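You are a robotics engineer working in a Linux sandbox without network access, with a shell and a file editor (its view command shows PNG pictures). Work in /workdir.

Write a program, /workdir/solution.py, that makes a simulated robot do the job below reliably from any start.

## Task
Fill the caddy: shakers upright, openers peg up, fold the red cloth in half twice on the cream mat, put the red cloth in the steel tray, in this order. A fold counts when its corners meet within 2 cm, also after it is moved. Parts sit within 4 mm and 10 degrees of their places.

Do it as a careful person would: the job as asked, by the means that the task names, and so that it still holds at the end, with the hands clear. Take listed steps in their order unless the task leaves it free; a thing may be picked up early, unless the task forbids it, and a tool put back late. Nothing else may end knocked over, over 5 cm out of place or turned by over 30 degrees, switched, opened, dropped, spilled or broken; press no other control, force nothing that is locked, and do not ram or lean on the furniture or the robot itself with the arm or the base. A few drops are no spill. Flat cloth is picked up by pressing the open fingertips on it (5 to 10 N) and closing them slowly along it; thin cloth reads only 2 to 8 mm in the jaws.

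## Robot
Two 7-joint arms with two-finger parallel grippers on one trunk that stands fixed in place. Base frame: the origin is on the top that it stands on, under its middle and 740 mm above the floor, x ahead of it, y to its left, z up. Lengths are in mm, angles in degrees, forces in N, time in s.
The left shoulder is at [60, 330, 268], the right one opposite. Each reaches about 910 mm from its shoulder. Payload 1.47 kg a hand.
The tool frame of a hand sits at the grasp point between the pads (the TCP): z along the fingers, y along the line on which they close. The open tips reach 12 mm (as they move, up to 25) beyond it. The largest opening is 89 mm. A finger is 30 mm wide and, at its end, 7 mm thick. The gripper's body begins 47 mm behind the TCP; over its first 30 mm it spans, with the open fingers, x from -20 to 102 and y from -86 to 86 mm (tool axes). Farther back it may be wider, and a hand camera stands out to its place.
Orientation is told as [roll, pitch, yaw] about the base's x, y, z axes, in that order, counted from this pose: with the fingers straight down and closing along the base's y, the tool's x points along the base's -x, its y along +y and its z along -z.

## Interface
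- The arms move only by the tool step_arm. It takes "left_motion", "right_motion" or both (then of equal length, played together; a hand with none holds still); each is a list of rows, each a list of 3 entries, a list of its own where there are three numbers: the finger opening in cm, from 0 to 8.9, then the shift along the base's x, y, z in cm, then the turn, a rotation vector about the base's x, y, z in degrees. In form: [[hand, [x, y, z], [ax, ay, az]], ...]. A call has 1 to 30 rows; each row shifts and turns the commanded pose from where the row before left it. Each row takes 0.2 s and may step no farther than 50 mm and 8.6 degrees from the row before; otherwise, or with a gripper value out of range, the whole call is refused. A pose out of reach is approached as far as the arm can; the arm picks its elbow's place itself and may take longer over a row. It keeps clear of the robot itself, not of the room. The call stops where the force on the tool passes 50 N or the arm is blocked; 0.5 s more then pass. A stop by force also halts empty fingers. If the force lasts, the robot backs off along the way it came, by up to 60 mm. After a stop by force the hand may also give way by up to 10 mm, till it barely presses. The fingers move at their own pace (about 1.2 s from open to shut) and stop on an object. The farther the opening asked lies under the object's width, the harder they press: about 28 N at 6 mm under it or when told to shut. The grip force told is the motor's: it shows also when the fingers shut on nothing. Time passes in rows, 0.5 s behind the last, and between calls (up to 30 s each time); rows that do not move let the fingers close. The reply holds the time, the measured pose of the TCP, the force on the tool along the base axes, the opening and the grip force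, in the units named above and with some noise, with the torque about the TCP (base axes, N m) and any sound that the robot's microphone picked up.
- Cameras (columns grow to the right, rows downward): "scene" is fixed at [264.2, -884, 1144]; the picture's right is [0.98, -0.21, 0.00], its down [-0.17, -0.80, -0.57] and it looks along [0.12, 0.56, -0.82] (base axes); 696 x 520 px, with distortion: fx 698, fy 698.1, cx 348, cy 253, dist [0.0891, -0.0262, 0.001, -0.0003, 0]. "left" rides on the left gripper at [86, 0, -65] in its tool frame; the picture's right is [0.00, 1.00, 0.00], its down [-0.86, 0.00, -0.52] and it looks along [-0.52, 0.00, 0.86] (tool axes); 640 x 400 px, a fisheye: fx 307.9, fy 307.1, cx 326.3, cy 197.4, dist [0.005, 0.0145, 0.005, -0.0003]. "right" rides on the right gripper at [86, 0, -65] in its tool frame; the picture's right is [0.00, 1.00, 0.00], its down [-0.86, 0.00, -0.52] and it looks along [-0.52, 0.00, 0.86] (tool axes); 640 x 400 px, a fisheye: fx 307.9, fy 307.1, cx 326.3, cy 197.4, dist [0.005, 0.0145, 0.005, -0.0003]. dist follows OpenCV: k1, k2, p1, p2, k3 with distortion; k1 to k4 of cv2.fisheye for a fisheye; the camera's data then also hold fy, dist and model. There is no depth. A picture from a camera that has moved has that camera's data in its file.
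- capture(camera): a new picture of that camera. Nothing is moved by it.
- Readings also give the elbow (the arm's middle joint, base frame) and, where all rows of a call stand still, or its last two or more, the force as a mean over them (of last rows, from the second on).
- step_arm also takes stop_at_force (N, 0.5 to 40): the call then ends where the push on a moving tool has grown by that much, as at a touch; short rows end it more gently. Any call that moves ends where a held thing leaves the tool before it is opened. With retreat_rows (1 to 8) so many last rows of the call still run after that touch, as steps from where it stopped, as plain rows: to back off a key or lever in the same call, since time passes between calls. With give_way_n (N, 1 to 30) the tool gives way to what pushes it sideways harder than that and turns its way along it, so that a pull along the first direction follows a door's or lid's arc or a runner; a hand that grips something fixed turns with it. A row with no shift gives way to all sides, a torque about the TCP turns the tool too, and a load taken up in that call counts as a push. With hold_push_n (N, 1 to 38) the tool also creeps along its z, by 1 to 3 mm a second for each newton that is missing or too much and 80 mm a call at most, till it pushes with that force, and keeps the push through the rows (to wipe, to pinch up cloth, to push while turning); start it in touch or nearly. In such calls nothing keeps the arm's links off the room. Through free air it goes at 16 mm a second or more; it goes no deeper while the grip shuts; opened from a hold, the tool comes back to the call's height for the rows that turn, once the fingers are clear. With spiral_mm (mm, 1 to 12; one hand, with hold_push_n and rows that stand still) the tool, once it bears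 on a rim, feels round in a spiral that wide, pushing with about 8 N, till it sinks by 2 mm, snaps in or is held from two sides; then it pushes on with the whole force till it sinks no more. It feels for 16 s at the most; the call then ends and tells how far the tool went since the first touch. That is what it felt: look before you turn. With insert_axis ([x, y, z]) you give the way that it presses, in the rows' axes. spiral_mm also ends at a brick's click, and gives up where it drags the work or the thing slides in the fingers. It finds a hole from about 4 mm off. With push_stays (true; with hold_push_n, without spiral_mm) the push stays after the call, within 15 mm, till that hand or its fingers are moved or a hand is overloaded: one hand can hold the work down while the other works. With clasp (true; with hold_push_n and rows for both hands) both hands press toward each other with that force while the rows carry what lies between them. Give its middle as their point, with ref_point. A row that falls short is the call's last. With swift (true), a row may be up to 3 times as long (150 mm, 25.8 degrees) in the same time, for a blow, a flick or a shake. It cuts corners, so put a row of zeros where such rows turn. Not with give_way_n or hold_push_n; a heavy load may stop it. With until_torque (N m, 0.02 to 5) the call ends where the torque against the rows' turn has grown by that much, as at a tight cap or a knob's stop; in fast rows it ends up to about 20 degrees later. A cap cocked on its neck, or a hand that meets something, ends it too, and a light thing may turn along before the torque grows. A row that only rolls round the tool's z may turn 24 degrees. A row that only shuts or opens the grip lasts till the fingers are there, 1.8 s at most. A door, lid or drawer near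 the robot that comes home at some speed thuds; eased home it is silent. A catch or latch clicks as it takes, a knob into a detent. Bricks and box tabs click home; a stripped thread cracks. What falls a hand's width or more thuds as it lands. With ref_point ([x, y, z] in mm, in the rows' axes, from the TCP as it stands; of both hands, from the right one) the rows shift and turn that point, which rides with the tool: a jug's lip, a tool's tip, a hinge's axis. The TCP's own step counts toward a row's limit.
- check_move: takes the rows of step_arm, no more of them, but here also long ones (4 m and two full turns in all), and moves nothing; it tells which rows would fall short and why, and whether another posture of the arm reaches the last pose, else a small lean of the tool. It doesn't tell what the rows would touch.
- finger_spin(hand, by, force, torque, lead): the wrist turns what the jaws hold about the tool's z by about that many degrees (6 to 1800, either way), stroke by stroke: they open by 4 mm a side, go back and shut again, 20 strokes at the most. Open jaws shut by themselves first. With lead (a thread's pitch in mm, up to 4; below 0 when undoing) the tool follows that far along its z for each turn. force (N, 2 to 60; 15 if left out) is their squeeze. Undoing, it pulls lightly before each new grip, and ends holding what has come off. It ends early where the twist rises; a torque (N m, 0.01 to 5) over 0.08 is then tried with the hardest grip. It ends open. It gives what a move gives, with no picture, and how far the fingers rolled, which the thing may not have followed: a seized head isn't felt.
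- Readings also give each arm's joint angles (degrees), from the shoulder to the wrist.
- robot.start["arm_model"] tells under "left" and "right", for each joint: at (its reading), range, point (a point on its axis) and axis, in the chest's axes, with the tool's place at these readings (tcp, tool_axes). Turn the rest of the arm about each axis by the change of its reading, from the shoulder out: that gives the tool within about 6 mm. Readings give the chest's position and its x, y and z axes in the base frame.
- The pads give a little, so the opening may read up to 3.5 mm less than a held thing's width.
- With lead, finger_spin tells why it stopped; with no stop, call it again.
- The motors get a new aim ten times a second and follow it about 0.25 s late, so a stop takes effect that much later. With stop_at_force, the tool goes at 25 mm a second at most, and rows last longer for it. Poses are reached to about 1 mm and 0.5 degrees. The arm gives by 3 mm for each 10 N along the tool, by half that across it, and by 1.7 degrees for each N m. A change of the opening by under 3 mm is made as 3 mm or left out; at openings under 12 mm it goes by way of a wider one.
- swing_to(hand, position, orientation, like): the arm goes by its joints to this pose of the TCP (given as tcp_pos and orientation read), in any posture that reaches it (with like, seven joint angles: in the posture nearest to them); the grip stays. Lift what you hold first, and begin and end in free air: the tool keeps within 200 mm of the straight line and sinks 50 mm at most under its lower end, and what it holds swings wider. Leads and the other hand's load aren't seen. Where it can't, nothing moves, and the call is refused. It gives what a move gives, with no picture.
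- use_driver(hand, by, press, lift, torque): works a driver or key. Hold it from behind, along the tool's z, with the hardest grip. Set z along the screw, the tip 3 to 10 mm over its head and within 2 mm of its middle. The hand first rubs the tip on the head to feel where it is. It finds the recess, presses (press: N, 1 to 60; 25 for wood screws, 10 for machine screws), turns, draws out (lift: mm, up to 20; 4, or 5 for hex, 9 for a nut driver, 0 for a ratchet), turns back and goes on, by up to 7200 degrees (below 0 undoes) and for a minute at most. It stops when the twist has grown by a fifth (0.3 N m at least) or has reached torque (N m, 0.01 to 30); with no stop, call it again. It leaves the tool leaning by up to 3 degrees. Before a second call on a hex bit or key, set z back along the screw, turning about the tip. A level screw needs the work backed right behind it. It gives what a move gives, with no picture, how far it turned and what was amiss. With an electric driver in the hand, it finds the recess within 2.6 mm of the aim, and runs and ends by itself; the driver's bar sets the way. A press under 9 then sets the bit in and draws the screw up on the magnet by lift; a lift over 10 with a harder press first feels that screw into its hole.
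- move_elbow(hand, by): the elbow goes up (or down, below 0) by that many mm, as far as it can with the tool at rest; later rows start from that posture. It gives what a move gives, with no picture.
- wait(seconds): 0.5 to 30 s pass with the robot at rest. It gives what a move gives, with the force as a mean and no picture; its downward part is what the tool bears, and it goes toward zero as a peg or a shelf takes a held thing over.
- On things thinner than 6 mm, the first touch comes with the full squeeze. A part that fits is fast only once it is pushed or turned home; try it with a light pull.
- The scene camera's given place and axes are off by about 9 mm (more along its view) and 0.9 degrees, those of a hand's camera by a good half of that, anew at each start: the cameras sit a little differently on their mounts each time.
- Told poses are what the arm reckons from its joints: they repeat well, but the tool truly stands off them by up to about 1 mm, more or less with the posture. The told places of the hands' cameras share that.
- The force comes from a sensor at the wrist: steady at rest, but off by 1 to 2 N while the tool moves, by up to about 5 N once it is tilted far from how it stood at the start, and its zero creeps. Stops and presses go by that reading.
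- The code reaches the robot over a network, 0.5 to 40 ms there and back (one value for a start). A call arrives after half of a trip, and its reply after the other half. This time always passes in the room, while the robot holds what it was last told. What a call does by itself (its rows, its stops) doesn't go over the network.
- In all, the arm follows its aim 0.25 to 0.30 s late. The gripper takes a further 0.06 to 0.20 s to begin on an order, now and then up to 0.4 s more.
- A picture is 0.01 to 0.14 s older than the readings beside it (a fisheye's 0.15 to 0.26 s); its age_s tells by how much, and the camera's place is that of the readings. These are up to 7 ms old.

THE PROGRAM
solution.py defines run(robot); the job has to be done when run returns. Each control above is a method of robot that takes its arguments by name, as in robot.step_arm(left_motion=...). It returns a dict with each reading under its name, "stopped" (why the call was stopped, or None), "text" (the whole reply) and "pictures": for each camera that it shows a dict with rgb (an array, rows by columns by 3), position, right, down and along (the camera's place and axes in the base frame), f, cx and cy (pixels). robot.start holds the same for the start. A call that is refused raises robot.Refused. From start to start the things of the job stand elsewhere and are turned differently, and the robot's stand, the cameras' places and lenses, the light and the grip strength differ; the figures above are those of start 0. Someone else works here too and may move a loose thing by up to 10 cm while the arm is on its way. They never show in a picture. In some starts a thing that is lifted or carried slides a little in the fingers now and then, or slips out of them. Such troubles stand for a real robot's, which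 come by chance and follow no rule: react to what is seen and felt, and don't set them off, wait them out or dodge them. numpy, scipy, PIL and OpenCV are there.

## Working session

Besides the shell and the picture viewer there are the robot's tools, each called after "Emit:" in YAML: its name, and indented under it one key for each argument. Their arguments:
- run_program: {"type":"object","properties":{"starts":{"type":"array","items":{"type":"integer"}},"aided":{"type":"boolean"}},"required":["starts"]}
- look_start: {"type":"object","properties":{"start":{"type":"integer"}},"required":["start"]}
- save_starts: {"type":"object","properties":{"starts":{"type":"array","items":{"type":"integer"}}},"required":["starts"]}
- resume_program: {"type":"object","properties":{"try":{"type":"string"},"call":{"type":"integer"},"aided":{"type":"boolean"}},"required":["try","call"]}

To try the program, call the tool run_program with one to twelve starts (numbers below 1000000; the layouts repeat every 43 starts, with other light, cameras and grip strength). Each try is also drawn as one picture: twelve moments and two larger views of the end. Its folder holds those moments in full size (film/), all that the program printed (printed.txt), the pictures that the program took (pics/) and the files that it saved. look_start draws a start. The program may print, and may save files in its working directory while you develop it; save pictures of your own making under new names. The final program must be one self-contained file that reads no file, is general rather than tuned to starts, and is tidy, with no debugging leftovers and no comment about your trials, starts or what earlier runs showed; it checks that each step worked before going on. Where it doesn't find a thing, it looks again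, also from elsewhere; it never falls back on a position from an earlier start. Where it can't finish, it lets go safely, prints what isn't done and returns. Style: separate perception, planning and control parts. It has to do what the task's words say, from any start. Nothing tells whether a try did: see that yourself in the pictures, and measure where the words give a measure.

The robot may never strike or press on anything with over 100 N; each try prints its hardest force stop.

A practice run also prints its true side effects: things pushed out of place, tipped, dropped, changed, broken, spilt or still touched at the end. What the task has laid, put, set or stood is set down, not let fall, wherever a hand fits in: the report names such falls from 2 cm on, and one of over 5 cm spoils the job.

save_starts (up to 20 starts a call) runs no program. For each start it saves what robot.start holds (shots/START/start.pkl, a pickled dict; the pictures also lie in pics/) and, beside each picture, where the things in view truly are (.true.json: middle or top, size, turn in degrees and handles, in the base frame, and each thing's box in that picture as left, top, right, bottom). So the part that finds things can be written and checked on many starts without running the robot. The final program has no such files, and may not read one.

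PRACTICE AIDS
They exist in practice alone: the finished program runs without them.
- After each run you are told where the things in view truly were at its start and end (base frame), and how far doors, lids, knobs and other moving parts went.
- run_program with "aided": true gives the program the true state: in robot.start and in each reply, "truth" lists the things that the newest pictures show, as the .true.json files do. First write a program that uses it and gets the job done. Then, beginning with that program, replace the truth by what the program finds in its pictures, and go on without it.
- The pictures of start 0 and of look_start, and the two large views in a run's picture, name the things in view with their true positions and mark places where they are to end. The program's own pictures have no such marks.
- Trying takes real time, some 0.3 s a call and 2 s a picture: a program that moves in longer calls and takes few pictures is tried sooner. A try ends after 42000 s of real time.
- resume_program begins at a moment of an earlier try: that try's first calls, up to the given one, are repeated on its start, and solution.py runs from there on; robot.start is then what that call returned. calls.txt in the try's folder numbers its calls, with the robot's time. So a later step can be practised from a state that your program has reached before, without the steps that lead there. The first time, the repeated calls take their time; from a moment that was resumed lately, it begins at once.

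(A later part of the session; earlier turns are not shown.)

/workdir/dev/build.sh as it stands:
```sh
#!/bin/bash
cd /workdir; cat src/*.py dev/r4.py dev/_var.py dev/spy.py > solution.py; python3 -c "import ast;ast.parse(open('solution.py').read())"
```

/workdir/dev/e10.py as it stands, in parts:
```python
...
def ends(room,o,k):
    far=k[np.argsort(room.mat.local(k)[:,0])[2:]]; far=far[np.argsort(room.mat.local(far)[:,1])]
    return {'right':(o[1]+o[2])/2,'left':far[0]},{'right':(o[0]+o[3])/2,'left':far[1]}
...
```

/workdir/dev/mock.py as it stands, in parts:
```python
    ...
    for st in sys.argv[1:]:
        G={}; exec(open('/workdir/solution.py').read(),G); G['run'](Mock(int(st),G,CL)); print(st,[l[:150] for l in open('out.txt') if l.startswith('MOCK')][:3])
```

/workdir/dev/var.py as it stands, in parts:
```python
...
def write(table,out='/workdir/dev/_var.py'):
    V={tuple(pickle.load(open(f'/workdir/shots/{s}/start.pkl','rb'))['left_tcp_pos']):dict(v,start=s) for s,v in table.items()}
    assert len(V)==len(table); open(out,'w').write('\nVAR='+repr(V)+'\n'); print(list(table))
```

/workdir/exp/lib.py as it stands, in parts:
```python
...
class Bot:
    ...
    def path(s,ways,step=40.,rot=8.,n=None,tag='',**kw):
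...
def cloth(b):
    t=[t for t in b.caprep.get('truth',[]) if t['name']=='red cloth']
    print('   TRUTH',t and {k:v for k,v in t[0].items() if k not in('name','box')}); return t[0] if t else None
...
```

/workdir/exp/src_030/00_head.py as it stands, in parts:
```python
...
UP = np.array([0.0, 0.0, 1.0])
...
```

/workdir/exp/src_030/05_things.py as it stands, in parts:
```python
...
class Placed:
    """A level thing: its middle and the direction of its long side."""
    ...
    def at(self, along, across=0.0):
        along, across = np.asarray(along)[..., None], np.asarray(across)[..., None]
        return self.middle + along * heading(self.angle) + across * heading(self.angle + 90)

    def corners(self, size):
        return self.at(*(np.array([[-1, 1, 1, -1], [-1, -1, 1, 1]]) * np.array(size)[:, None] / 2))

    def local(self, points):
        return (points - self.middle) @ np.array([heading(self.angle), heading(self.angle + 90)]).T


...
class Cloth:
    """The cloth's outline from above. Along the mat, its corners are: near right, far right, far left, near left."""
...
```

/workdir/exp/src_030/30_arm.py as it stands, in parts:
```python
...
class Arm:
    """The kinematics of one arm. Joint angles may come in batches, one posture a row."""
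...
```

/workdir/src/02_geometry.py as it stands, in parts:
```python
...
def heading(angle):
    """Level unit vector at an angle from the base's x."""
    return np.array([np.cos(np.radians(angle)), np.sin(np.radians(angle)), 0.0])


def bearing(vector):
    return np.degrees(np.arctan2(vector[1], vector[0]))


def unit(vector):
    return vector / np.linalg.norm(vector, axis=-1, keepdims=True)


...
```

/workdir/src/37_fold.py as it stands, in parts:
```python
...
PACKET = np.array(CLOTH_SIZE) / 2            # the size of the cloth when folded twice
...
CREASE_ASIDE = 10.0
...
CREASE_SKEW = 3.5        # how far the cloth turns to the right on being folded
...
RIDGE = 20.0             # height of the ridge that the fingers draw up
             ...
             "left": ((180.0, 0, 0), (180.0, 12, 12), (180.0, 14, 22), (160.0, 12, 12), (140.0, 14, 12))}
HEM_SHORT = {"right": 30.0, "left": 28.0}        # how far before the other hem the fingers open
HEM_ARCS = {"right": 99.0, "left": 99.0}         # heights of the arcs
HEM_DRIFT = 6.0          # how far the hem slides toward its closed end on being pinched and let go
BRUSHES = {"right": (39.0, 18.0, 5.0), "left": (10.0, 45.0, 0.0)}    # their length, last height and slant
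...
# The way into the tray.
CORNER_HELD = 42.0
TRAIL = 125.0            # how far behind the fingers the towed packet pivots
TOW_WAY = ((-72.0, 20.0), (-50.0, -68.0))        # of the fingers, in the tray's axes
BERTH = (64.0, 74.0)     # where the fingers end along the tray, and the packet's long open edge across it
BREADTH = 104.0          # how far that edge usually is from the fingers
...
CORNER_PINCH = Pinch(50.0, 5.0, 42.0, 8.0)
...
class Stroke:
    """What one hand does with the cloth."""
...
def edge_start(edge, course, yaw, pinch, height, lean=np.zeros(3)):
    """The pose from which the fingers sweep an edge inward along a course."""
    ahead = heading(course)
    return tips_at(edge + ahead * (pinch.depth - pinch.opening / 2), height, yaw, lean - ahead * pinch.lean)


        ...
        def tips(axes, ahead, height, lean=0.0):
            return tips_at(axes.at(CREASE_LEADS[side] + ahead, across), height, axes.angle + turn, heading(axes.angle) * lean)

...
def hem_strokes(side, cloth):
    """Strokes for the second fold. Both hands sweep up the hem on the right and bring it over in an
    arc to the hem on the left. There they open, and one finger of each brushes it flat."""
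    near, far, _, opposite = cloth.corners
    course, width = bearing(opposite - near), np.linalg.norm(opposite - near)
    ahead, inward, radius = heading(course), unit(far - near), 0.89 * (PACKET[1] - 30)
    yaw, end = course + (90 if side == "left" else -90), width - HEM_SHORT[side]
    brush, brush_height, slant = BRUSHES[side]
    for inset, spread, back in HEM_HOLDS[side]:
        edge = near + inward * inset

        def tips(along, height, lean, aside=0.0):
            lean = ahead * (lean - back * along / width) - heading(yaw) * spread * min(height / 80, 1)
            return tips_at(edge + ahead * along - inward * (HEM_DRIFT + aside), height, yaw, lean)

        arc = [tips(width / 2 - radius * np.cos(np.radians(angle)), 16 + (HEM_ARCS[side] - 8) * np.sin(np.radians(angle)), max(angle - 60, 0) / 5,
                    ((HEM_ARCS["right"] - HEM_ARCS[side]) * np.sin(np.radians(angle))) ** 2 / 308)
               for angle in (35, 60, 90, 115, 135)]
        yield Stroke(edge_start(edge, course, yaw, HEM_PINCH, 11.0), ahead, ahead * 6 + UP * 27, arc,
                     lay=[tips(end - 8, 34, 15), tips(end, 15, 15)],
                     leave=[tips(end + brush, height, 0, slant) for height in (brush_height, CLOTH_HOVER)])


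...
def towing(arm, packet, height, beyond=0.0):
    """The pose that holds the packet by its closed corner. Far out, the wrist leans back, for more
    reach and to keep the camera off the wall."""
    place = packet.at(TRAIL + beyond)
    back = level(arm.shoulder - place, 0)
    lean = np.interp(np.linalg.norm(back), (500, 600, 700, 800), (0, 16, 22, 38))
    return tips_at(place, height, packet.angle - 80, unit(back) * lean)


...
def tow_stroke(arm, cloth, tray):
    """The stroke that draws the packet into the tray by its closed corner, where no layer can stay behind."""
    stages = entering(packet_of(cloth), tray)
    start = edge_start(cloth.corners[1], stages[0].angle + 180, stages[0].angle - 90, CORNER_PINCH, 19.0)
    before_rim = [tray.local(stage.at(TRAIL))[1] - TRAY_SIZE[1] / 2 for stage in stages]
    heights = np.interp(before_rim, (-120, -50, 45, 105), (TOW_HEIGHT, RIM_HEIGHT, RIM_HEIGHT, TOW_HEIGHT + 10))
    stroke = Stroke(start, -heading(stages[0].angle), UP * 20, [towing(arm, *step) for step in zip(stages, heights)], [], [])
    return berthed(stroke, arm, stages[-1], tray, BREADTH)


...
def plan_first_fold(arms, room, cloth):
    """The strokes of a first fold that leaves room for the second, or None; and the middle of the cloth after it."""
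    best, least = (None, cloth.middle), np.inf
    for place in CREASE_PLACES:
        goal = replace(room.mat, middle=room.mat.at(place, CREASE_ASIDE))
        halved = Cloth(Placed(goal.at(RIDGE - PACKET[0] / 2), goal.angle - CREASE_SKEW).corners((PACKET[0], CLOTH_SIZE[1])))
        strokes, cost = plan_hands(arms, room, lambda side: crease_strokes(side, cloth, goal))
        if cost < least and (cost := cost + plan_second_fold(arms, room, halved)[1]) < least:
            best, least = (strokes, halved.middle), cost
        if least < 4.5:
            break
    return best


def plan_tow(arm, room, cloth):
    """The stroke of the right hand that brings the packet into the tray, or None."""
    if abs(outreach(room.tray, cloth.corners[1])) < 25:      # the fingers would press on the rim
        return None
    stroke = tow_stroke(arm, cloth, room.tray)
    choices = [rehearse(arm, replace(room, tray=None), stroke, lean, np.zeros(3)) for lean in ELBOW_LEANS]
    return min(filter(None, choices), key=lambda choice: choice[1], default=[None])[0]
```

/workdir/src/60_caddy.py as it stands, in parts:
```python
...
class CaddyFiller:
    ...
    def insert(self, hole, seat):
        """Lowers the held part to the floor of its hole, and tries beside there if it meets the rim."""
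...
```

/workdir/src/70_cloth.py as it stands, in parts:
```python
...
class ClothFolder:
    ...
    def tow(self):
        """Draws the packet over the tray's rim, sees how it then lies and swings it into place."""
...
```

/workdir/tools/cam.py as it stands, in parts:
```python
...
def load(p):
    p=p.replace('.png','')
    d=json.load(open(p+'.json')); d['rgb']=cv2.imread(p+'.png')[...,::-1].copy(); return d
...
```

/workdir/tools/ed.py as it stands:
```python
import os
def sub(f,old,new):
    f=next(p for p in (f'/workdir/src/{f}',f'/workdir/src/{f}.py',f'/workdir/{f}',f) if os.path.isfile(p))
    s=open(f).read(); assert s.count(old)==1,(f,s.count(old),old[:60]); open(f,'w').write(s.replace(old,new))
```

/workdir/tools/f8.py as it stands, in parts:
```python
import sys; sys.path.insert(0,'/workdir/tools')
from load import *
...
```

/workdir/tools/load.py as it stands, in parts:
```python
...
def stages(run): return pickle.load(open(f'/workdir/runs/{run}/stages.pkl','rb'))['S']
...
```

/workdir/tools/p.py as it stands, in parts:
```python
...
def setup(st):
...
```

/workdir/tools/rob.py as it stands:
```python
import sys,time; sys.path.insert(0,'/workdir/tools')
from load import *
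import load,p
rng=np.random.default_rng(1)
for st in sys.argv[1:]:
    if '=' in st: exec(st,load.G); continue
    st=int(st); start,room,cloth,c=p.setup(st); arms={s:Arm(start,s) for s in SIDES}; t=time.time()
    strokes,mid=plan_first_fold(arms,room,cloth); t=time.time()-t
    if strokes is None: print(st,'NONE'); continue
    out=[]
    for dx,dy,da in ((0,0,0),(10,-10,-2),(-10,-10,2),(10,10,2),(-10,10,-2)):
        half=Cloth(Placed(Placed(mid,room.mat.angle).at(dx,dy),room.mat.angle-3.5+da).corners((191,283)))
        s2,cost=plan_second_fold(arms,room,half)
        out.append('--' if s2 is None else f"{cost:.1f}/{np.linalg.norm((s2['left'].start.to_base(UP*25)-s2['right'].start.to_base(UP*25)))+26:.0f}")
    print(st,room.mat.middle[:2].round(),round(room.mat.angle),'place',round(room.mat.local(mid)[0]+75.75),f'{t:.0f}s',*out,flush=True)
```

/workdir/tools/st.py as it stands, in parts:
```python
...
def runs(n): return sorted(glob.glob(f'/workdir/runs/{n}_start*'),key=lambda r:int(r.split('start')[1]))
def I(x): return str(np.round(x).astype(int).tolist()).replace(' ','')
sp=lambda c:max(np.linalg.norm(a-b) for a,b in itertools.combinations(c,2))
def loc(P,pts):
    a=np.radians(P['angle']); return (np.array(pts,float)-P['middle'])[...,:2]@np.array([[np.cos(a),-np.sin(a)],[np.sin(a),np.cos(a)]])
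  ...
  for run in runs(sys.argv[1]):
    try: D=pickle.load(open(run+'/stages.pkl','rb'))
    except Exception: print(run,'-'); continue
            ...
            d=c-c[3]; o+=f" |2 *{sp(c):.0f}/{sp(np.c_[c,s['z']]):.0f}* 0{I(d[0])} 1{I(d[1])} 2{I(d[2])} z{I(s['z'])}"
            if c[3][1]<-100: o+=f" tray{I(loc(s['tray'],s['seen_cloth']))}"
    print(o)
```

View /workdir/view/t7.png

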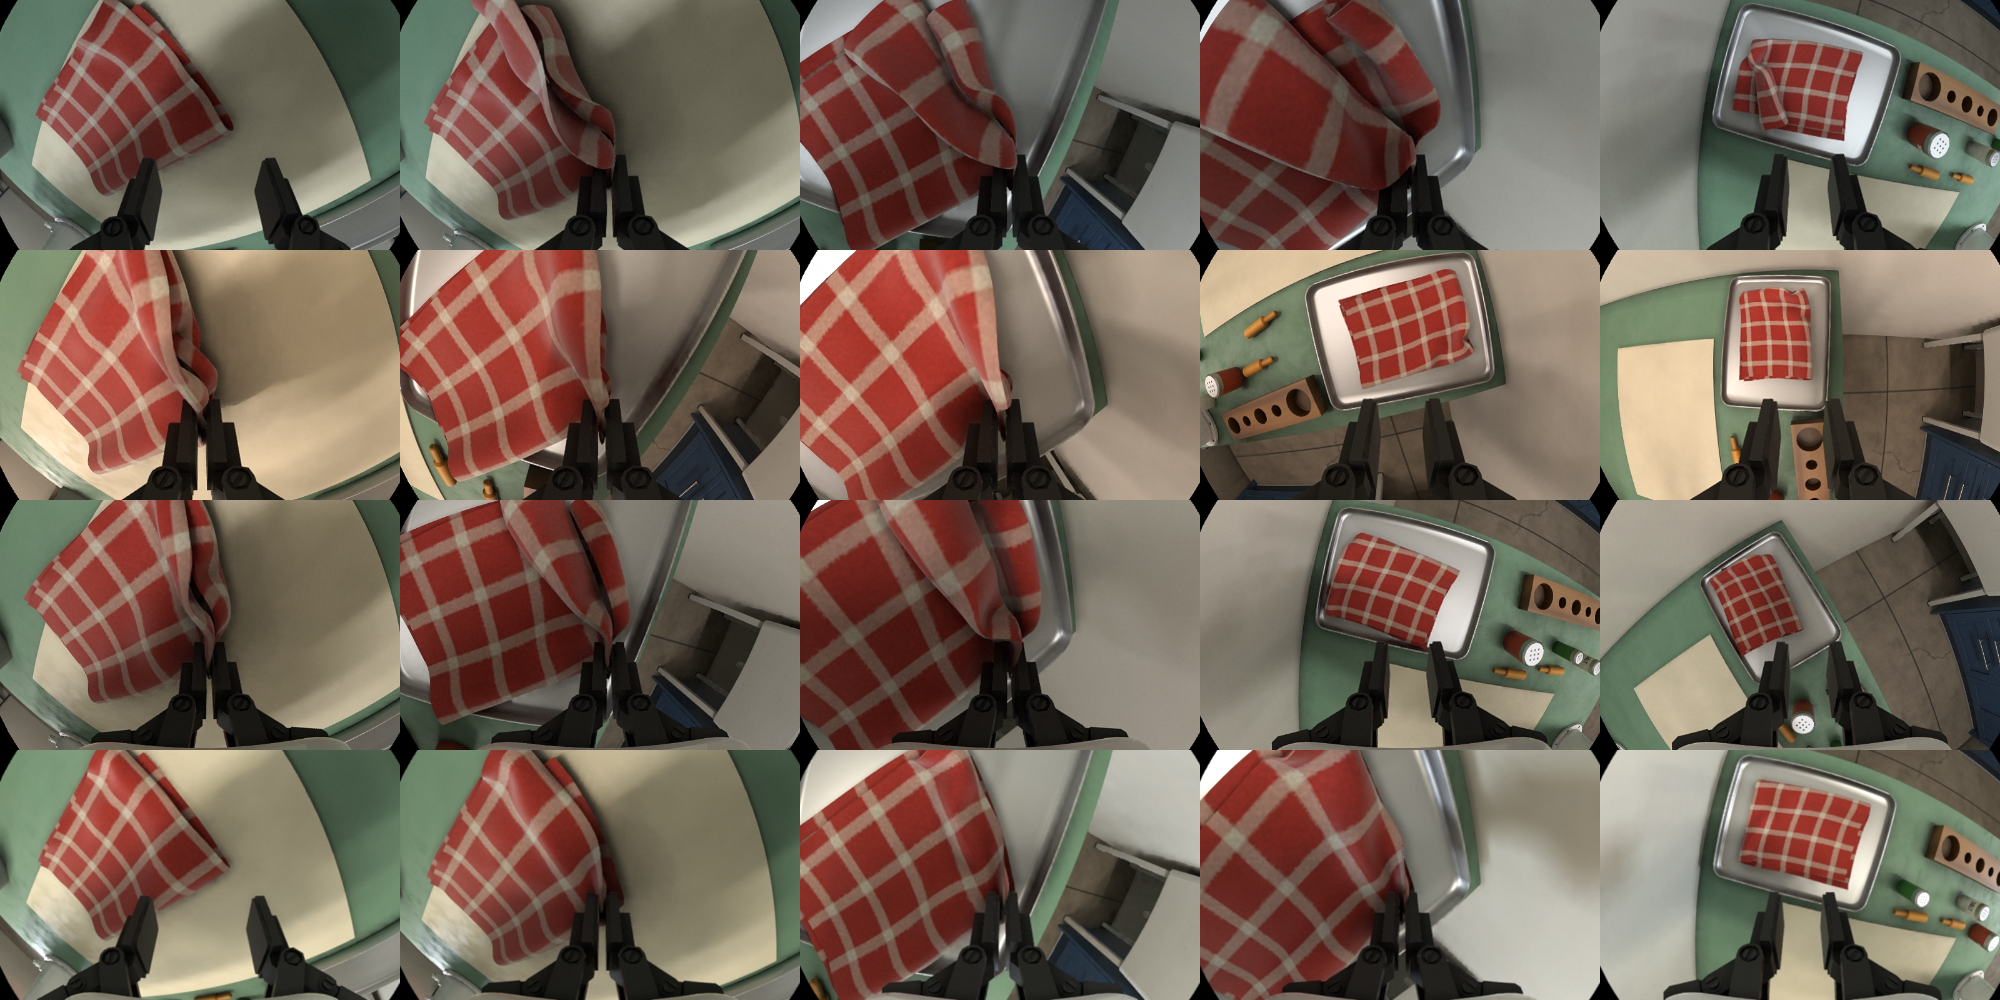

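```bash
cd /workdir && python3 - <<'EOF'
import sys; sys.path.insert(0,'tools')
from load import *
from st import runs,I,sp
ims=[]
for n in ('026','027','028','029','031'):
    for r in runs(n):
        fs=sorted(glob.glob(r+'/pics/*_right.png'))
        if len(fs)<8: continue
        try:
            D=pickle.load(open(r+'/stages.pkl','rb')); 
            if 'tow' not in [s['tag'] for s in D['S']]: continue
            v=D['v'].get('corner','')
        except Exception:
            if n!='031': continue
            v=''
        im=cv2.resize(cv2.imread(fs[-2])[20:330,130:520],(234,186),interpolation=cv2.INTER_AREA); cv2.putText(im,r.split('/')[-1].replace('_start','/')+str(v),(2,180),0,0.45,(255,255,255),1); ims.append(im)
print(len(ims))
while len(ims)%8: ims.append(ims[0]*0)
cv2.imwrite('view/ends.png',np.vstack([np.hstack(ims[i:i+8]) for i in range(0,len(ims),8)]))
EOF
python3 - <<'EOF'
import sys; sys.path.insert(0,'/workdir/tools')
from load import *
from st import runs,I,sp
for r in runs('032'):
    S=pickle.load(open(r+'/stages.pkl','rb'))['S']; T=[s['tag'] for s in S]; k=T.index('m2'); m2=S[k]; pre,lift,tow,laid,fin=S[k+1:k+6]
    d=lambda s:I(s['c'][2]-s['c'][3])
    print(r.split('start')[1],'w',lift['w'][0],tow['w'][0],'top',[round(s['t']['top_z']) for s in (m2,lift,tow,laid,fin)],'c2-c3',*[d(s) for s in (m2,lift,tow,laid,fin)],'c3mv',I(lift['c'][3]-m2['c'][3]))
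EOF
```

```text
47
0 w 4.4 4.4 top [26, 50, 63, 56, 43] c2-c3 [-1,5] [-1,4] [5,0] [2,2] [1,4] c3mv [4,1]
1 w 3.6 3.6 top [26, 38, 49, 39, 25] c2-c3 [-11,2] [-11,0] [-15,3] [-16,-4] [-15,-3] c3mv [-2,3]
2 w 3.2 3.2 top [27, 41, 53, 44, 33] c2-c3 [-14,-1] [-13,-3] [-11,0] [-10,-7] [-10,-8] c3mv [2,5]
3 w 4.0 3.6 top [29, 42, 54, 45, 29] c2-c3 [-4,2] [-5,3] [4,3] [-1,2] [-1,2] c3mv [5,4]
4 w 4.4 4.0 top [28, 36, 51, 38, 29] c2-c3 [-6,4] [-6,3] [6,-7] [7,-1] [6,0] c3mv [1,5]
5 w 4.5 4.5 top [28, 45, 55, 45, 30] c2-c3 [-8,0] [-4,-1] [6,0] [2,1] [2,1] c3mv [0,8]
7 w 3.5 3.5 top [30, 54, 68, 48, 44] c2-c3 [-3,3] [-2,1] [-3,-3] [4,-6] [3,-6] c3mv [4,1]
8 w 7.2 7.2 top [28, 46, 56, 44, 31] c2-c3 [-7,-6] [-6,-10] [-7,-5] [0,-11] [0,-11] c3mv [0,1]
10 w 4.1 4.1 top [26, 48, 62, 49, 30] c2-c3 [-4,4] [-4,2] [5,1] [1,4] [1,4] c3mv [23,18]
13 w 6.9 6.4 top [29, 46, 52, 42, 31] c2-c3 [-6,-5] [-3,-8] [-3,-10] [4,-9] [3,-9] c3mv [0,1]
20 w 6.1 5.3 top [30, 46, 56, 45, 28] c2-c3 [-5,-5] [-3,-10] [-5,-6] [1,-10] [1,-10] c3mv [1,4]
31 w 2.9 2.9 top [29, 39, 52, 42, 27] c2-c3 [-11,-1] [-11,-2] [-7,1] [-7,-5] [-7,-6] c3mv [-1,4]
```

View /workdir/view/ends.png

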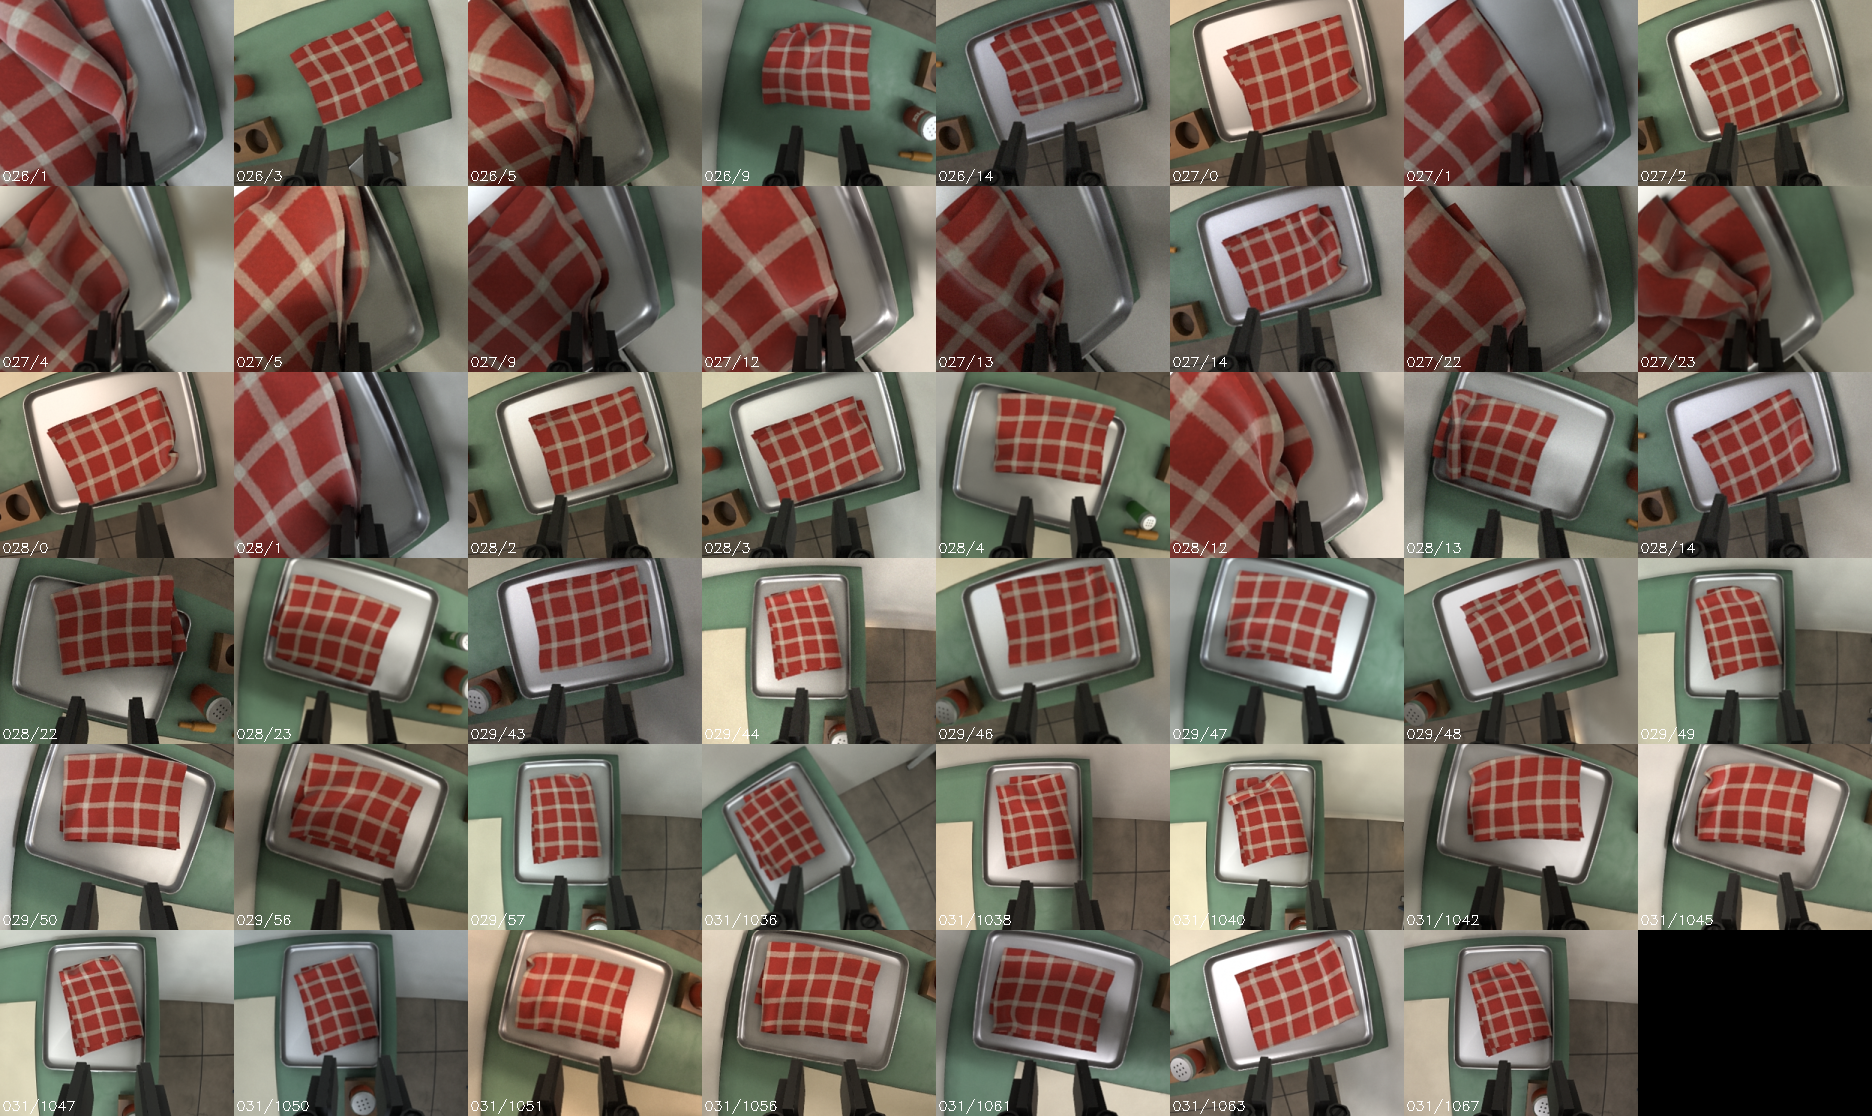

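```bash
cd /workdir && python3 - <<'EOF'
import sys,re; sys.path.insert(0,'/workdir/tools')
from load import *
from st import runs,I,sp
for n in ('023','024','025','026','027','028'):
  for r in runs(n):
    try: D=pickle.load(open(r+'/stages.pkl','rb'))
    except Exception: continue
    S=D['S']; T=[s['tag'] for s in S]
    if 'tow' not in T or 'c' not in S[-1]: continue
    j=T.index('tow'); k=max(i for i in range(j) if T[i]=='m2'); lift=S[j-1]; fin=S[-1]; m2=S[k]
    d=lambda s:I(s['c'][2]-s['c'][3])
    print(r[-11:].replace('_start','/'),{a:b for a,b in D['v'].items() if 'orner' in a.lower() or a.startswith('TOW')},'w',lift['w'][0],'top',[round(s['t']['top_z']) for s in (m2,lift,S[j],fin)],d(m2),d(fin))
for n in ('024','025','026','027','028'):
    s=open(runs(n)[0]+'/solution.py').read(); print(n,re.findall(r'CORNER_PINCH.*',s)[:1],re.findall(r'start = edge_start\(cloth.*',s))
EOF
sed -n 1,136p src/40_rig.py
```

```text
/023/0 {} w 4.0 top [23, 49, 61, 25] [5,-8] [6,-11]
/023/1 {'TOW_HEIGHT': 60.0} w 4.8 top [24, 40, 75, 46] [0,-4] [1,-2]
/023/4 {} w 3.6 top [40, 45, 52, 33] [94,-152] [40,-155]
/024/1 {} w 3.1 top [27, 38, 50, 29] [12,3] [12,5]
/024/2 {} w 6.8 top [22, 45, 54, 29] [-1,-12] [3,-12]
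/024/9 {} w 3.5 top [33, 45, 56, 28] [4,5] [3,4]
024/14 {} w 5.3 top [38, 48, 59, 30] [62,-128] [5,-7]
/025/9 {} w 4.3 top [40, 52, 61, 39] [10,-13] [8,-11]
/026/1 {} w 3.6 top [46, 41, 51, 36] [12,-33] [11,1]
/026/3 {} w 4.8 top [37, 46, 53, 34] [31,-4] [22,-1]
/026/5 {} w 3.6 top [44, 47, 58, 41] [18,21] [17,14]
/026/9 {} w 3.5 top [44, 53, 63, 57] [2,-37] [12,-33]
026/14 {} w 6.5 top [40, 55, 61, 45] [23,-32] [25,-33]
/027/0 {} w 6.8 top [45, 43, 56, 30] [15,2] [15,3]
/027/1 {} w 6.3 top [25, 39, 51, 30] [-5,-5] [6,-7]
/027/2 {} w 10.0 top [35, 46, 56, 31] [-3,-5] [5,-6]
/027/4 {} w 6.8 top [26, 41, 54, 27] [10,-1] [12,-1]
/027/5 {} w 3.9 top [38, 54, 64, 40] [58,-156] [-39,-53]
/027/9 {} w 6.4 top [30, 43, 55, 32] [0,-7] [-4,-8]
027/12 {} w 2.8 top [29, 39, 55, 28] [-8,-2] [-5,-2]
027/13 {} w 6.9 top [24, 43, 55, 34] [1,0] [5,-2]
027/14 {} w 6.5 top [30, 45, 56, 40] [3,-4] [6,-4]
027/22 {} w 4.8 top [26, 40, 51, 41] [-2,2] [0,1]
027/23 {} w 7.7 top [35, 47, 59, 42] [9,9] [15,2]
/028/0 {} w 7.2 top [24, 46, 57, 37] [-6,-5] [1,-9]
/028/1 {} w 3.6 top [38, 38, 48, 25] [-5,1] [-10,-3]
/028/2 {} w 7.7 top [25, 42, 56, 39] [-4,-3] [4,-4]
/028/3 {} w 4.8 top [27, 43, 54, 30] [-6,-10] [-3,-11]
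/028/4 {} w 6.8 top [28, 40, 52, 41] [5,-1] [5,-1]
028/12 {} w 6.0 top [29, 48, 59, 39] [-1,-6] [4,-6]
028/13 {} w 4.1 top [26, 44, 57, 42] [-4,5] [-1,4]
028/14 {} w 6.1 top [31, 43, 52, 42] [3,-4] [1,-7]
028/22 {} w 6.4 top [31, 39, 49, 39] [14,14] [8,20]
028/23 {} w 4.0 top [24, 45, 57, 27] [-12,6] [-13,2]
024 ['CORNER_PINCH = Pinch(50.0, 5.0, 42.0, 8.0)'] ['start = edge_start(cloth.corners[1], stages[0].angle + 180, stages[0].angle - 90, CORNER_PINCH, 19.0)']
025 ['CORNER_PINCH = Pinch(50.0, 5.0, 42.0, 8.0)'] ['start = edge_start(cloth.corners[1], stages[0].angle + 180, stages[0].angle - 90, CORNER_PINCH, 19.0)']
026 ['CORNER_PINCH = Pinch(50.0, 5.0, 42.0, 8.0)'] ['start = edge_start(cloth.corners[1], stages[0].angle + 180, stages[0].angle - 90, CORNER_PINCH, 19.0)']
027 ['CORNER_PINCH = Pinch(50.0, 5.0, 42.0, 8.0)'] ['start = edge_start(cloth.corners[1], stages[0].angle + 180, stages[0].angle - 90, CORNER_PINCH, 19.0)']
028 ['CORNER_PINCH = Pinch(50.0, 5.0, 42.0, 8.0)'] ['start = edge_start(cloth.corners[1], stages[0].angle + 180, stages[0].angle - 90, CORNER_PINCH, 19.0)']


# ---------------------------------------------------------------- control: the arms

class Rig:
    """The two arms. A path is a list of poses; `paths` holds one of equal length for each hand."""

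    def __init__(self, robot):
        self.robot = robot
        self.state = robot.start
        self.arms = {side: Arm(robot.start, side) for side in SIDES}
        self.opening = {side: min(self.width(side), WIDEST) for side in SIDES}

    def joints(self, side):
        return np.array(self.state[f"{side}_joint angles"], float)

    def width(self, side):
        return self.state[f"{side}_width"]

    def pose(self, side):
        roll, tilt, yaw = self.state[f"{side}_orientation"]
        pose = Pose(np.array(self.state[f"{side}_tcp_pos"], float), yaw, tilt, roll)
        return self.arms[side].wound(pose, self.joints(side))

    def _call(self, control, **arguments):
        try:
            self.state = getattr(self.robot, control)(**arguments)
        except self.robot.Refused as refusal:
            raise Failure(f"a move was refused: {refusal}") from refusal
        return self.state["stopped"]

    def _row(self, side, start=None, goal=None):
        if start is None:
            return [self.opening[side] / 10, [0.0] * 3, [0.0] * 3]
        return [self.opening[side] / 10, ((goal.point - start.point) / 10).tolist(), start.turn_to(goal).tolist()]

    def _rows(self, paths, step):
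        rows, poses = {side: [] for side in paths}, {side: self.pose(side) for side in paths}
        for goals in zip(*paths.values()):
            goals = {side: replace(goal, yaw=poses[side].yaw + wrap(goal.yaw - poses[side].yaw))
                     for side, goal in zip(paths, goals)}
            count = max(row_count(poses[side], goal, np.linalg.norm(goal.point - poses[side].point) / step, 8.5)
                        for side, goal in goals.items())
            for side, goal in goals.items():
                between = [poses[side].towards(goal, k / count) for k in range(count + 1)]
                rows[side] += [self._row(side, *pair) for pair in zip(between, between[1:])]
            poses = goals
        return rows

    def _play(self, rows, **options):
        """Plays rows, 30 a call; tells why they were stopped, if they were."""
        for first in range(0, len(next(iter(rows.values()))), 30):
            motions = {f"{side}_motion": rows[side][first:first + 30] for side in rows}
            if stopped := self._call("step_arm", **motions, **options):
                return stopped
        return None

    def move(self, paths, opening=None, step=49.0, still=0):
        """Moves through the free air and checks that the hands got there."""
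        if opening is not None:
            self.opening.update(dict.fromkeys(paths, opening))
        rows = self._rows(paths, step)
        if stopped := self._play({side: rows[side] + [self._row(side)] * still for side in rows}):
            raise Failure(f"a move was stopped: {stopped}")
        for side, path in paths.items():
            pose = self.pose(side)
            if np.linalg.norm(pose.point - path[-1].point) > 12 or np.linalg.norm(pose.turn_to(path[-1])) > 5:
                raise Failure(f"the {side} hand fell short of its goal")

    def rise(self, side, height):
        pose = self.pose(side)
        if pose.point[2] < height - 5:
            self.move({side: [pose.at_height(height)]}, step=35.0)

    def feel(self, side, path, force, step=5.0):
        """Moves slowly until the hand meets something; tells whether it did."""
        return self._play(self._rows({side: path}, step), stop_at_force=force) is not None

    def nudge(self, shifts, count):
        """Shifts the hands from where they were last told to be, in so many rows."""
        rows = {side: [[self.opening[side] / 10, (shift / count / 10).tolist(), [0.0] * 3]] * count
                for side, shift in shifts.items()}
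        if stopped := self._play(rows):
            raise Failure(f"a move was stopped: {stopped}")

    def pinch(self, sweeps, force):
        """Presses the open fingertips down and shuts them slowly. A hand with a sweep's direction
        goes along it, so that the finger on that side stands still."""
        rows = {}
        for side, sweep in sweeps.items():
            opening = self.opening[side]
            openings = [opening] * 5 + [*np.linspace(opening, 13, 1 + int(np.ceil((opening - 13) / 4)))[1:], 0.0, 0.0]
            shifts = [*(-np.diff(openings[:-2], prepend=opening) / 2), 2.0, 2.0]
            # A row without any shift would last until the fingers are there.
            rows[side] = [[width / 10, ((sweep * shift + UP * 0.01 * (shift > 0)) / 10).tolist(), [0.0] * 3]
                          for width, shift in zip(openings, shifts)]
            self.opening[side] = 0.0
        if stopped := self._play(rows, hold_push_n=force):
            raise Failure(f"a pinch was stopped: {stopped}")
        self.nudge(dict.fromkeys(sweeps, UP * 0.3), 2)

    def press(self, sides, force):
        """Presses the fingertips down for a moment."""
        self._play({side: [self._row(side)] * 6 for side in sides}, hold_push_n=force)

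    def grip(self, sides, opening):
        self.opening.update(dict.fromkeys(sides, opening))
        self._play({side: [self._row(side)] for side in sides})

    def swing(self, side, pose, posture):
        if stopped := self._call("swing_to", hand=side, position=pose.point.tolist(), like=posture.tolist(),
                                 orientation=[float(wrap(angle)) for angle in (pose.roll, pose.tilt, pose.yaw)]):
            raise Failure(f"a move was stopped: {stopped}")

    def settle(self, side, posture):
        """Brings the arm into a posture while the tool stays where it is; in stages, if that is far."""
        pose, joints = self.pose(side), self.joints(side)
        if abs(joints - posture).max() > 10:
            for swing in np.linspace(joints[2], posture[2], 2 + int(abs(joints - posture)[:3].max() / 40))[1:-1]:
                (between,), (slack,) = self.arms[side].postures([pose], swing)
                if slack > 3:
                    self.swing(side, pose, between)
            self.swing(side, pose, posture)

    def travel(self, side, room, goal, posture, opening=None):
        """Goes round everything in the room to a pose, and ends there in the given posture."""
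        arm = self.arms[side]
        way = plan_travel(arm, room, self.pose(side), self.joints(side), goal, max(self.opening[side], opening or 0))
        if way is None:
            raise Failure(f"the {side} hand has no clear way")
        while len(arm.follow(self.joints(side), way)) < len(way) > 4:
            self.settle(side, arm.postures([self.pose(side)])[0][0])
            self.move({side: way[:4]})
            way = way[4:]
        self.move({side: way}, opening, still=1)
        self.settle(side, posture)
```

```bash
cd /workdir && python3 - <<'EOF'
import sys,re; sys.path.insert(0,'/workdir/tools')
from load import *
from st import runs,I,sp,loc
A=[]
for r in runs('032'):
    S=pickle.load(open(r+'/stages.pkl','rb'))['S']; T=[s['tag'] for s in S]; m0=S[0]; m1=S[T.index('m1')]; m2=S[T.index('m2')]; fin=S[-1]
    k=loc(m1['mat'],m1['seen_cloth']); k2=loc(m2['mat'],m2['seen_cloth']); k0=loc(m0['mat'],m0['seen_cloth'])
    tr=Placed(**fin['tray']); 
    print(r.split('start')[1],'m0ang %.1f'%bearing(k0[1]-k0[0]),'m1',*[I(q) for q in k],'ang %.1f %.1f'%(bearing(k[1]-k[0]),bearing(k[2]-k[1])-90),'m2y',I(k2[:,1]),'tray',*[I(q) for q in tr.local(fin['seen_cloth'])])
    A.append([np.c_[s['c'],s['z']] for s in (m2,fin)])
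A=np.array(A); keep=[i for i,r in enumerate(runs('032')) if r.split('start')[1] not in('8','20','13')]
for dx in (0,2,4,6):
    o=[]
    for dy in (-4,-2,0,2):
        B=A[keep].copy(); B[:,:,1:3,:2]+=(dx,dy); s=np.array([[sp(x) for x in b] for b in B]); o.append('%.1f/%.1f max %.1f'%(*s.mean(0),s.max()))
    print(dx,o)
EOF
```

```text
0 m0ang -1.9 m1 [-56,-128] [137,-144] [144,146] [-51,157] ang -4.9 -1.5 m2y [29,16,160,173] tray [-78,-76] [104,-55] [96,79] [-86,66]
1 m0ang -1.3 m1 [-55,-129] [138,-144] [144,146] [-51,156] ang -4.7 -1.1 m2y [36,13,158,179] tray [-95,-61] [93,-71] [100,76] [-86,84]
2 m0ang -1.8 m1 [-56,-130] [137,-142] [141,145] [-53,155] ang -3.8 -0.9 m2y [35,10,155,178] tray [-90,-71] [97,-66] [78,104] [-95,71]
3 m0ang -1.4 m1 [-58,-128] [135,-144] [143,146] [-52,158] ang -4.6 -1.6 m2y [40,11,155,183] tray [-88,-88] [98,-61] [77,83] [-108,53]
4 m0ang -1.4 m1 [-57,-127] [134,-142] [141,145] [-53,156] ang -4.6 -1.2 m2y [24,23,171,167] tray [-93,-75] [92,-67] [92,73] [-96,72]
5 m0ang -1.9 m1 [-53,-127] [137,-141] [143,147] [-51,155] ang -4.2 -1.1 m2y [38,15,155,180] tray [-80,-94] [101,-53] [73,78] [-108,46]
7 m0ang -1.4 m1 [-57,-127] [134,-144] [143,144] [-50,156] ang -5.1 -1.7 m2y [27,9,152,171] tray [-73,-74] [98,-46] [102,71] [-86,70]
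8 m0ang -1.4 m1 [-57,-126] [135,-141] [141,148] [-52,158] ang -4.7 -1.3 m2y [53,5,135,188] tray [-72,-87] [108,-50] [88,84] [-96,53]
10 m0ang -2.9 m1 [-56,-126] [134,-141] [142,146] [-51,156] ang -4.5 -1.5 m2y [32,10,152,175] tray [-81,-39] [91,-64] [121,81] [-64,105]
13 m0ang -0.5 m1 [-26,-124] [166,-141] [174,148] [-19,159] ang -4.8 -1.5 m2y [49,17,152,189] tray [-73,-88] [105,-50] [91,86] [-95,54]
20 m0ang -2.9 m1 [-53,-125] [136,-139] [142,146] [-50,157] ang -4.2 -1.2 m2y [44,13,141,183] tray [-68,-95] [111,-60] [90,72] [-93,43]
31 m0ang -1.2 m1 [-53,-127] [137,-141] [142,147] [-50,156] ang -4.1 -0.9 m2y [31,11,147,174] tray [-87,-79] [99,-63] [67,102] [-97,64]
0 ['17.6/17.5 max 21.0', '18.5/17.1 max 20.6', '19.6/17.5 max 21.4', '20.9/18.5 max 22.5']
2 ['16.8/17.8 max 20.5', '17.2/17.0 max 19.5', '18.4/17.0 max 20.0', '19.7/17.8 max 21.2']
4 ['16.6/18.4 max 21.9', '16.6/17.5 max 20.9', '17.3/17.0 max 20.1', '18.7/17.5 max 20.0']
6 ['17.0/19.2 max 23.3', '16.7/18.3 max 22.4', '17.0/17.7 max 21.7', '17.9/17.7 max 21.1']
```

```bash
cd /workdir && python3 - <<'EOF'
import sys; sys.path.insert(0,'tools')
from ed import sub
f='src/37_fold.py'
sub(f,'''HEM_SHORT = {"right": 30.0, "left": 28.0}        # how far before the other hem the fingers open
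HEM_ARCS = {"right": 99.0, "left": 99.0}         # heights of the arcs
HEM_DRIFT = 6.0 ''','''HEM_SHORT = {"right": 31.5, "left": 28.0}        # how far before the other hem the fingers open
HEM_DRIFT = 3.5 ''')
sub(f,'''        arc = [tips(width / 2 - radius * np.cos(np.radians(angle)), 16 + (HEM_ARCS[side] - 8) * np.sin(np.radians(angle)), max(angle - 60, 0) / 5,
                    ((HEM_ARCS["right"] - HEM_ARCS[side]) * np.sin(np.radians(angle))) ** 2 / 308)
''','''        arc = [tips(width / 2 - radius * np.cos(np.radians(angle)), 16 + (radius - 8) * np.sin(np.radians(angle)), max(angle - 60, 0) / 5)
''')
sub(f,'''        goal = replace(room.mat, middle=room.mat.at(place, CREASE_ASIDE))
''','''        goal = Placed(room.mat.at(place, CREASE_ASIDE), room.mat.angle + CREASE_SKEW)
''')
sub(f,'''Placed(goal.at(RIDGE - PACKET[0] / 2), goal.angle - CREASE_SKEW)''','''Placed(goal.at(RIDGE - PACKET[0] / 2), room.mat.angle)''')
sub(f,'''CORNER_HELD = 42.0
''','''CORNER_HELD = 42.0
CORNER_TURN = 0.0
TOW_YAW = 80.0
''')
sub(f,'''packet.angle - 80, unit(back)''','''packet.angle - TOW_YAW, unit(back)''')
sub(f,'''    start = edge_start(cloth.corners[1], stages[0].angle + 180, stages[0].angle - 90, CORNER_PINCH, 19.0)
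''','''    course = stages[0].angle + 180 - CORNER_TURN
    start = edge_start(stages[0].at(TRAIL) - heading(course) * CORNER_PINCH.depth, course, course - 270, CORNER_PINCH, 19.0)
''')
sub(f,'''Stroke(start, -heading(stages[0].angle), UP * 20''','''Stroke(start, heading(course), UP * 20''')
EOF
cat > tools/tw.py <<'EOF'
import sys,time; sys.path.insert(0,'/workdir/tools')
from load import *
import load,p
L=[]
for a in sys.argv[1:]:
    if '=' in a: exec(a,load.G); print('\n'+a,end=': ')
    else: L=L or list(map(int,a.split(',')));  continue
    for st in L:
        start,room,cloth,c=p.setup(st); arm=Arm(start,'right'); o=''
        for place in (120,150,180):
            pk=Cloth(Placed(room.mat.at(place-75,84),room.mat.angle-5).corners((191,141))); o+='+' if plan_tow(arm,room,pk) else '-'
        print(st,o,end=' ',flush=True)
EOF
timeout 570 python3 tools/tw.py 0,2,5,14,22,4,7,9,13,41 'TOW_YAW=80' 'CORNER_TURN=20;TOW_YAW=100' 'CORNER_TURN=38;TOW_YAW=118' 'CORNER_TURN=38;TOW_YAW=100'
```

```text
TOW_YAW=80: 0 +++ 2 +++ 5 +++ 14 +++ 22 +++ 4 +++ 7 +++ 9 +++ 13 +++ 41 +++ 
CORNER_TURN=20;TOW_YAW=100: 0 +++ 2 +++ 5 +++ 14 +++ 22 +++ 4 +++ 7 +++ 9 +++ 13 +++ 41 +++ 
CORNER_TURN=38;TOW_YAW=118: 0 --- 2 --- 5 --- 14 --- 22 --- 4 +++ 7 +++ 9 +++ 13 +++ 41 --- 
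CORNER_TURN=38;TOW_YAW=100: 0 +++ 2 +++ 5 +++ 14 +++ 22 +++ 4 +++ 7 +++ 9 +++ 13 +++ 41 +++ 
```

```bash
cd /workdir && timeout 570 python3 tools/rob.py 0 2 5 14 22 4 9 12 13 24
```

```text
0 [429.  30.] 0 place 120 7s 2.5/180 2.5/180 2.5/180 2.5/180 2.5/180
2 [429. -20.] 0 place 120 6s 1.8/180 2.5/180 1.5/180 1.5/180 2.5/180
5 [379. -20.] 0 place 120 6s 1.5/180 1.5/180 1.5/180 1.5/180 1.6/180
14 [379.  30.] 0 place 120 6s 2.5/180 2.5/180 1.5/180 2.5/180 2.5/180
22 [429. -70.] 0 place 90 11s 1.5/180 8.0/160 1.3/180 1.5/180 1.5/180
4 [353. -29.] 45 place 120 6s 2.5/180 2.5/180 2.8/180 2.5/180 2.5/180
9 [282. -29.] 45 place 180 17s 2.5/180 2.5/180 2.5/180 2.5/180 2.8/180
12 [282. -29.] 45 place 180 16s 2.5/180 2.5/180 2.5/180 2.5/180 2.8/180
13 [282.  42.] 45 place 150 23s 3.0/180 2.7/180 3.5/180 3.0/180 3.5/180
24 [282.  42.] 45 place 150 24s 3.0/180 2.7/180 3.5/180 3.0/180 3.5/180
```

```bash
cd /workdir && sed -i 's/room.mat.angle-3.5+da/room.mat.angle-1+da/' tools/rob.py && python3 - <<'EOF'
import sys; sys.path.insert(0,'dev'); import var
A=lambda t,y,**k:dict(CORNER_TURN=t,TOW_YAW=y,nocaddy=1,**k)
V={s:A(20.,100.) for s in (11,15,25,22,9)}; V.update({s:A(38.,100.) for s in (16,27,14,24)}); V.update({s:A(10.,90.,corner=(34.,8.,5.),CORNER_HELD=34.) for s in (17,28,18)})
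var.write(V)
EOF
dev/build.sh
```

```text
[11, 15, 25, 22, 9, 16, 27, 14, 24, 17, 28, 18]
```

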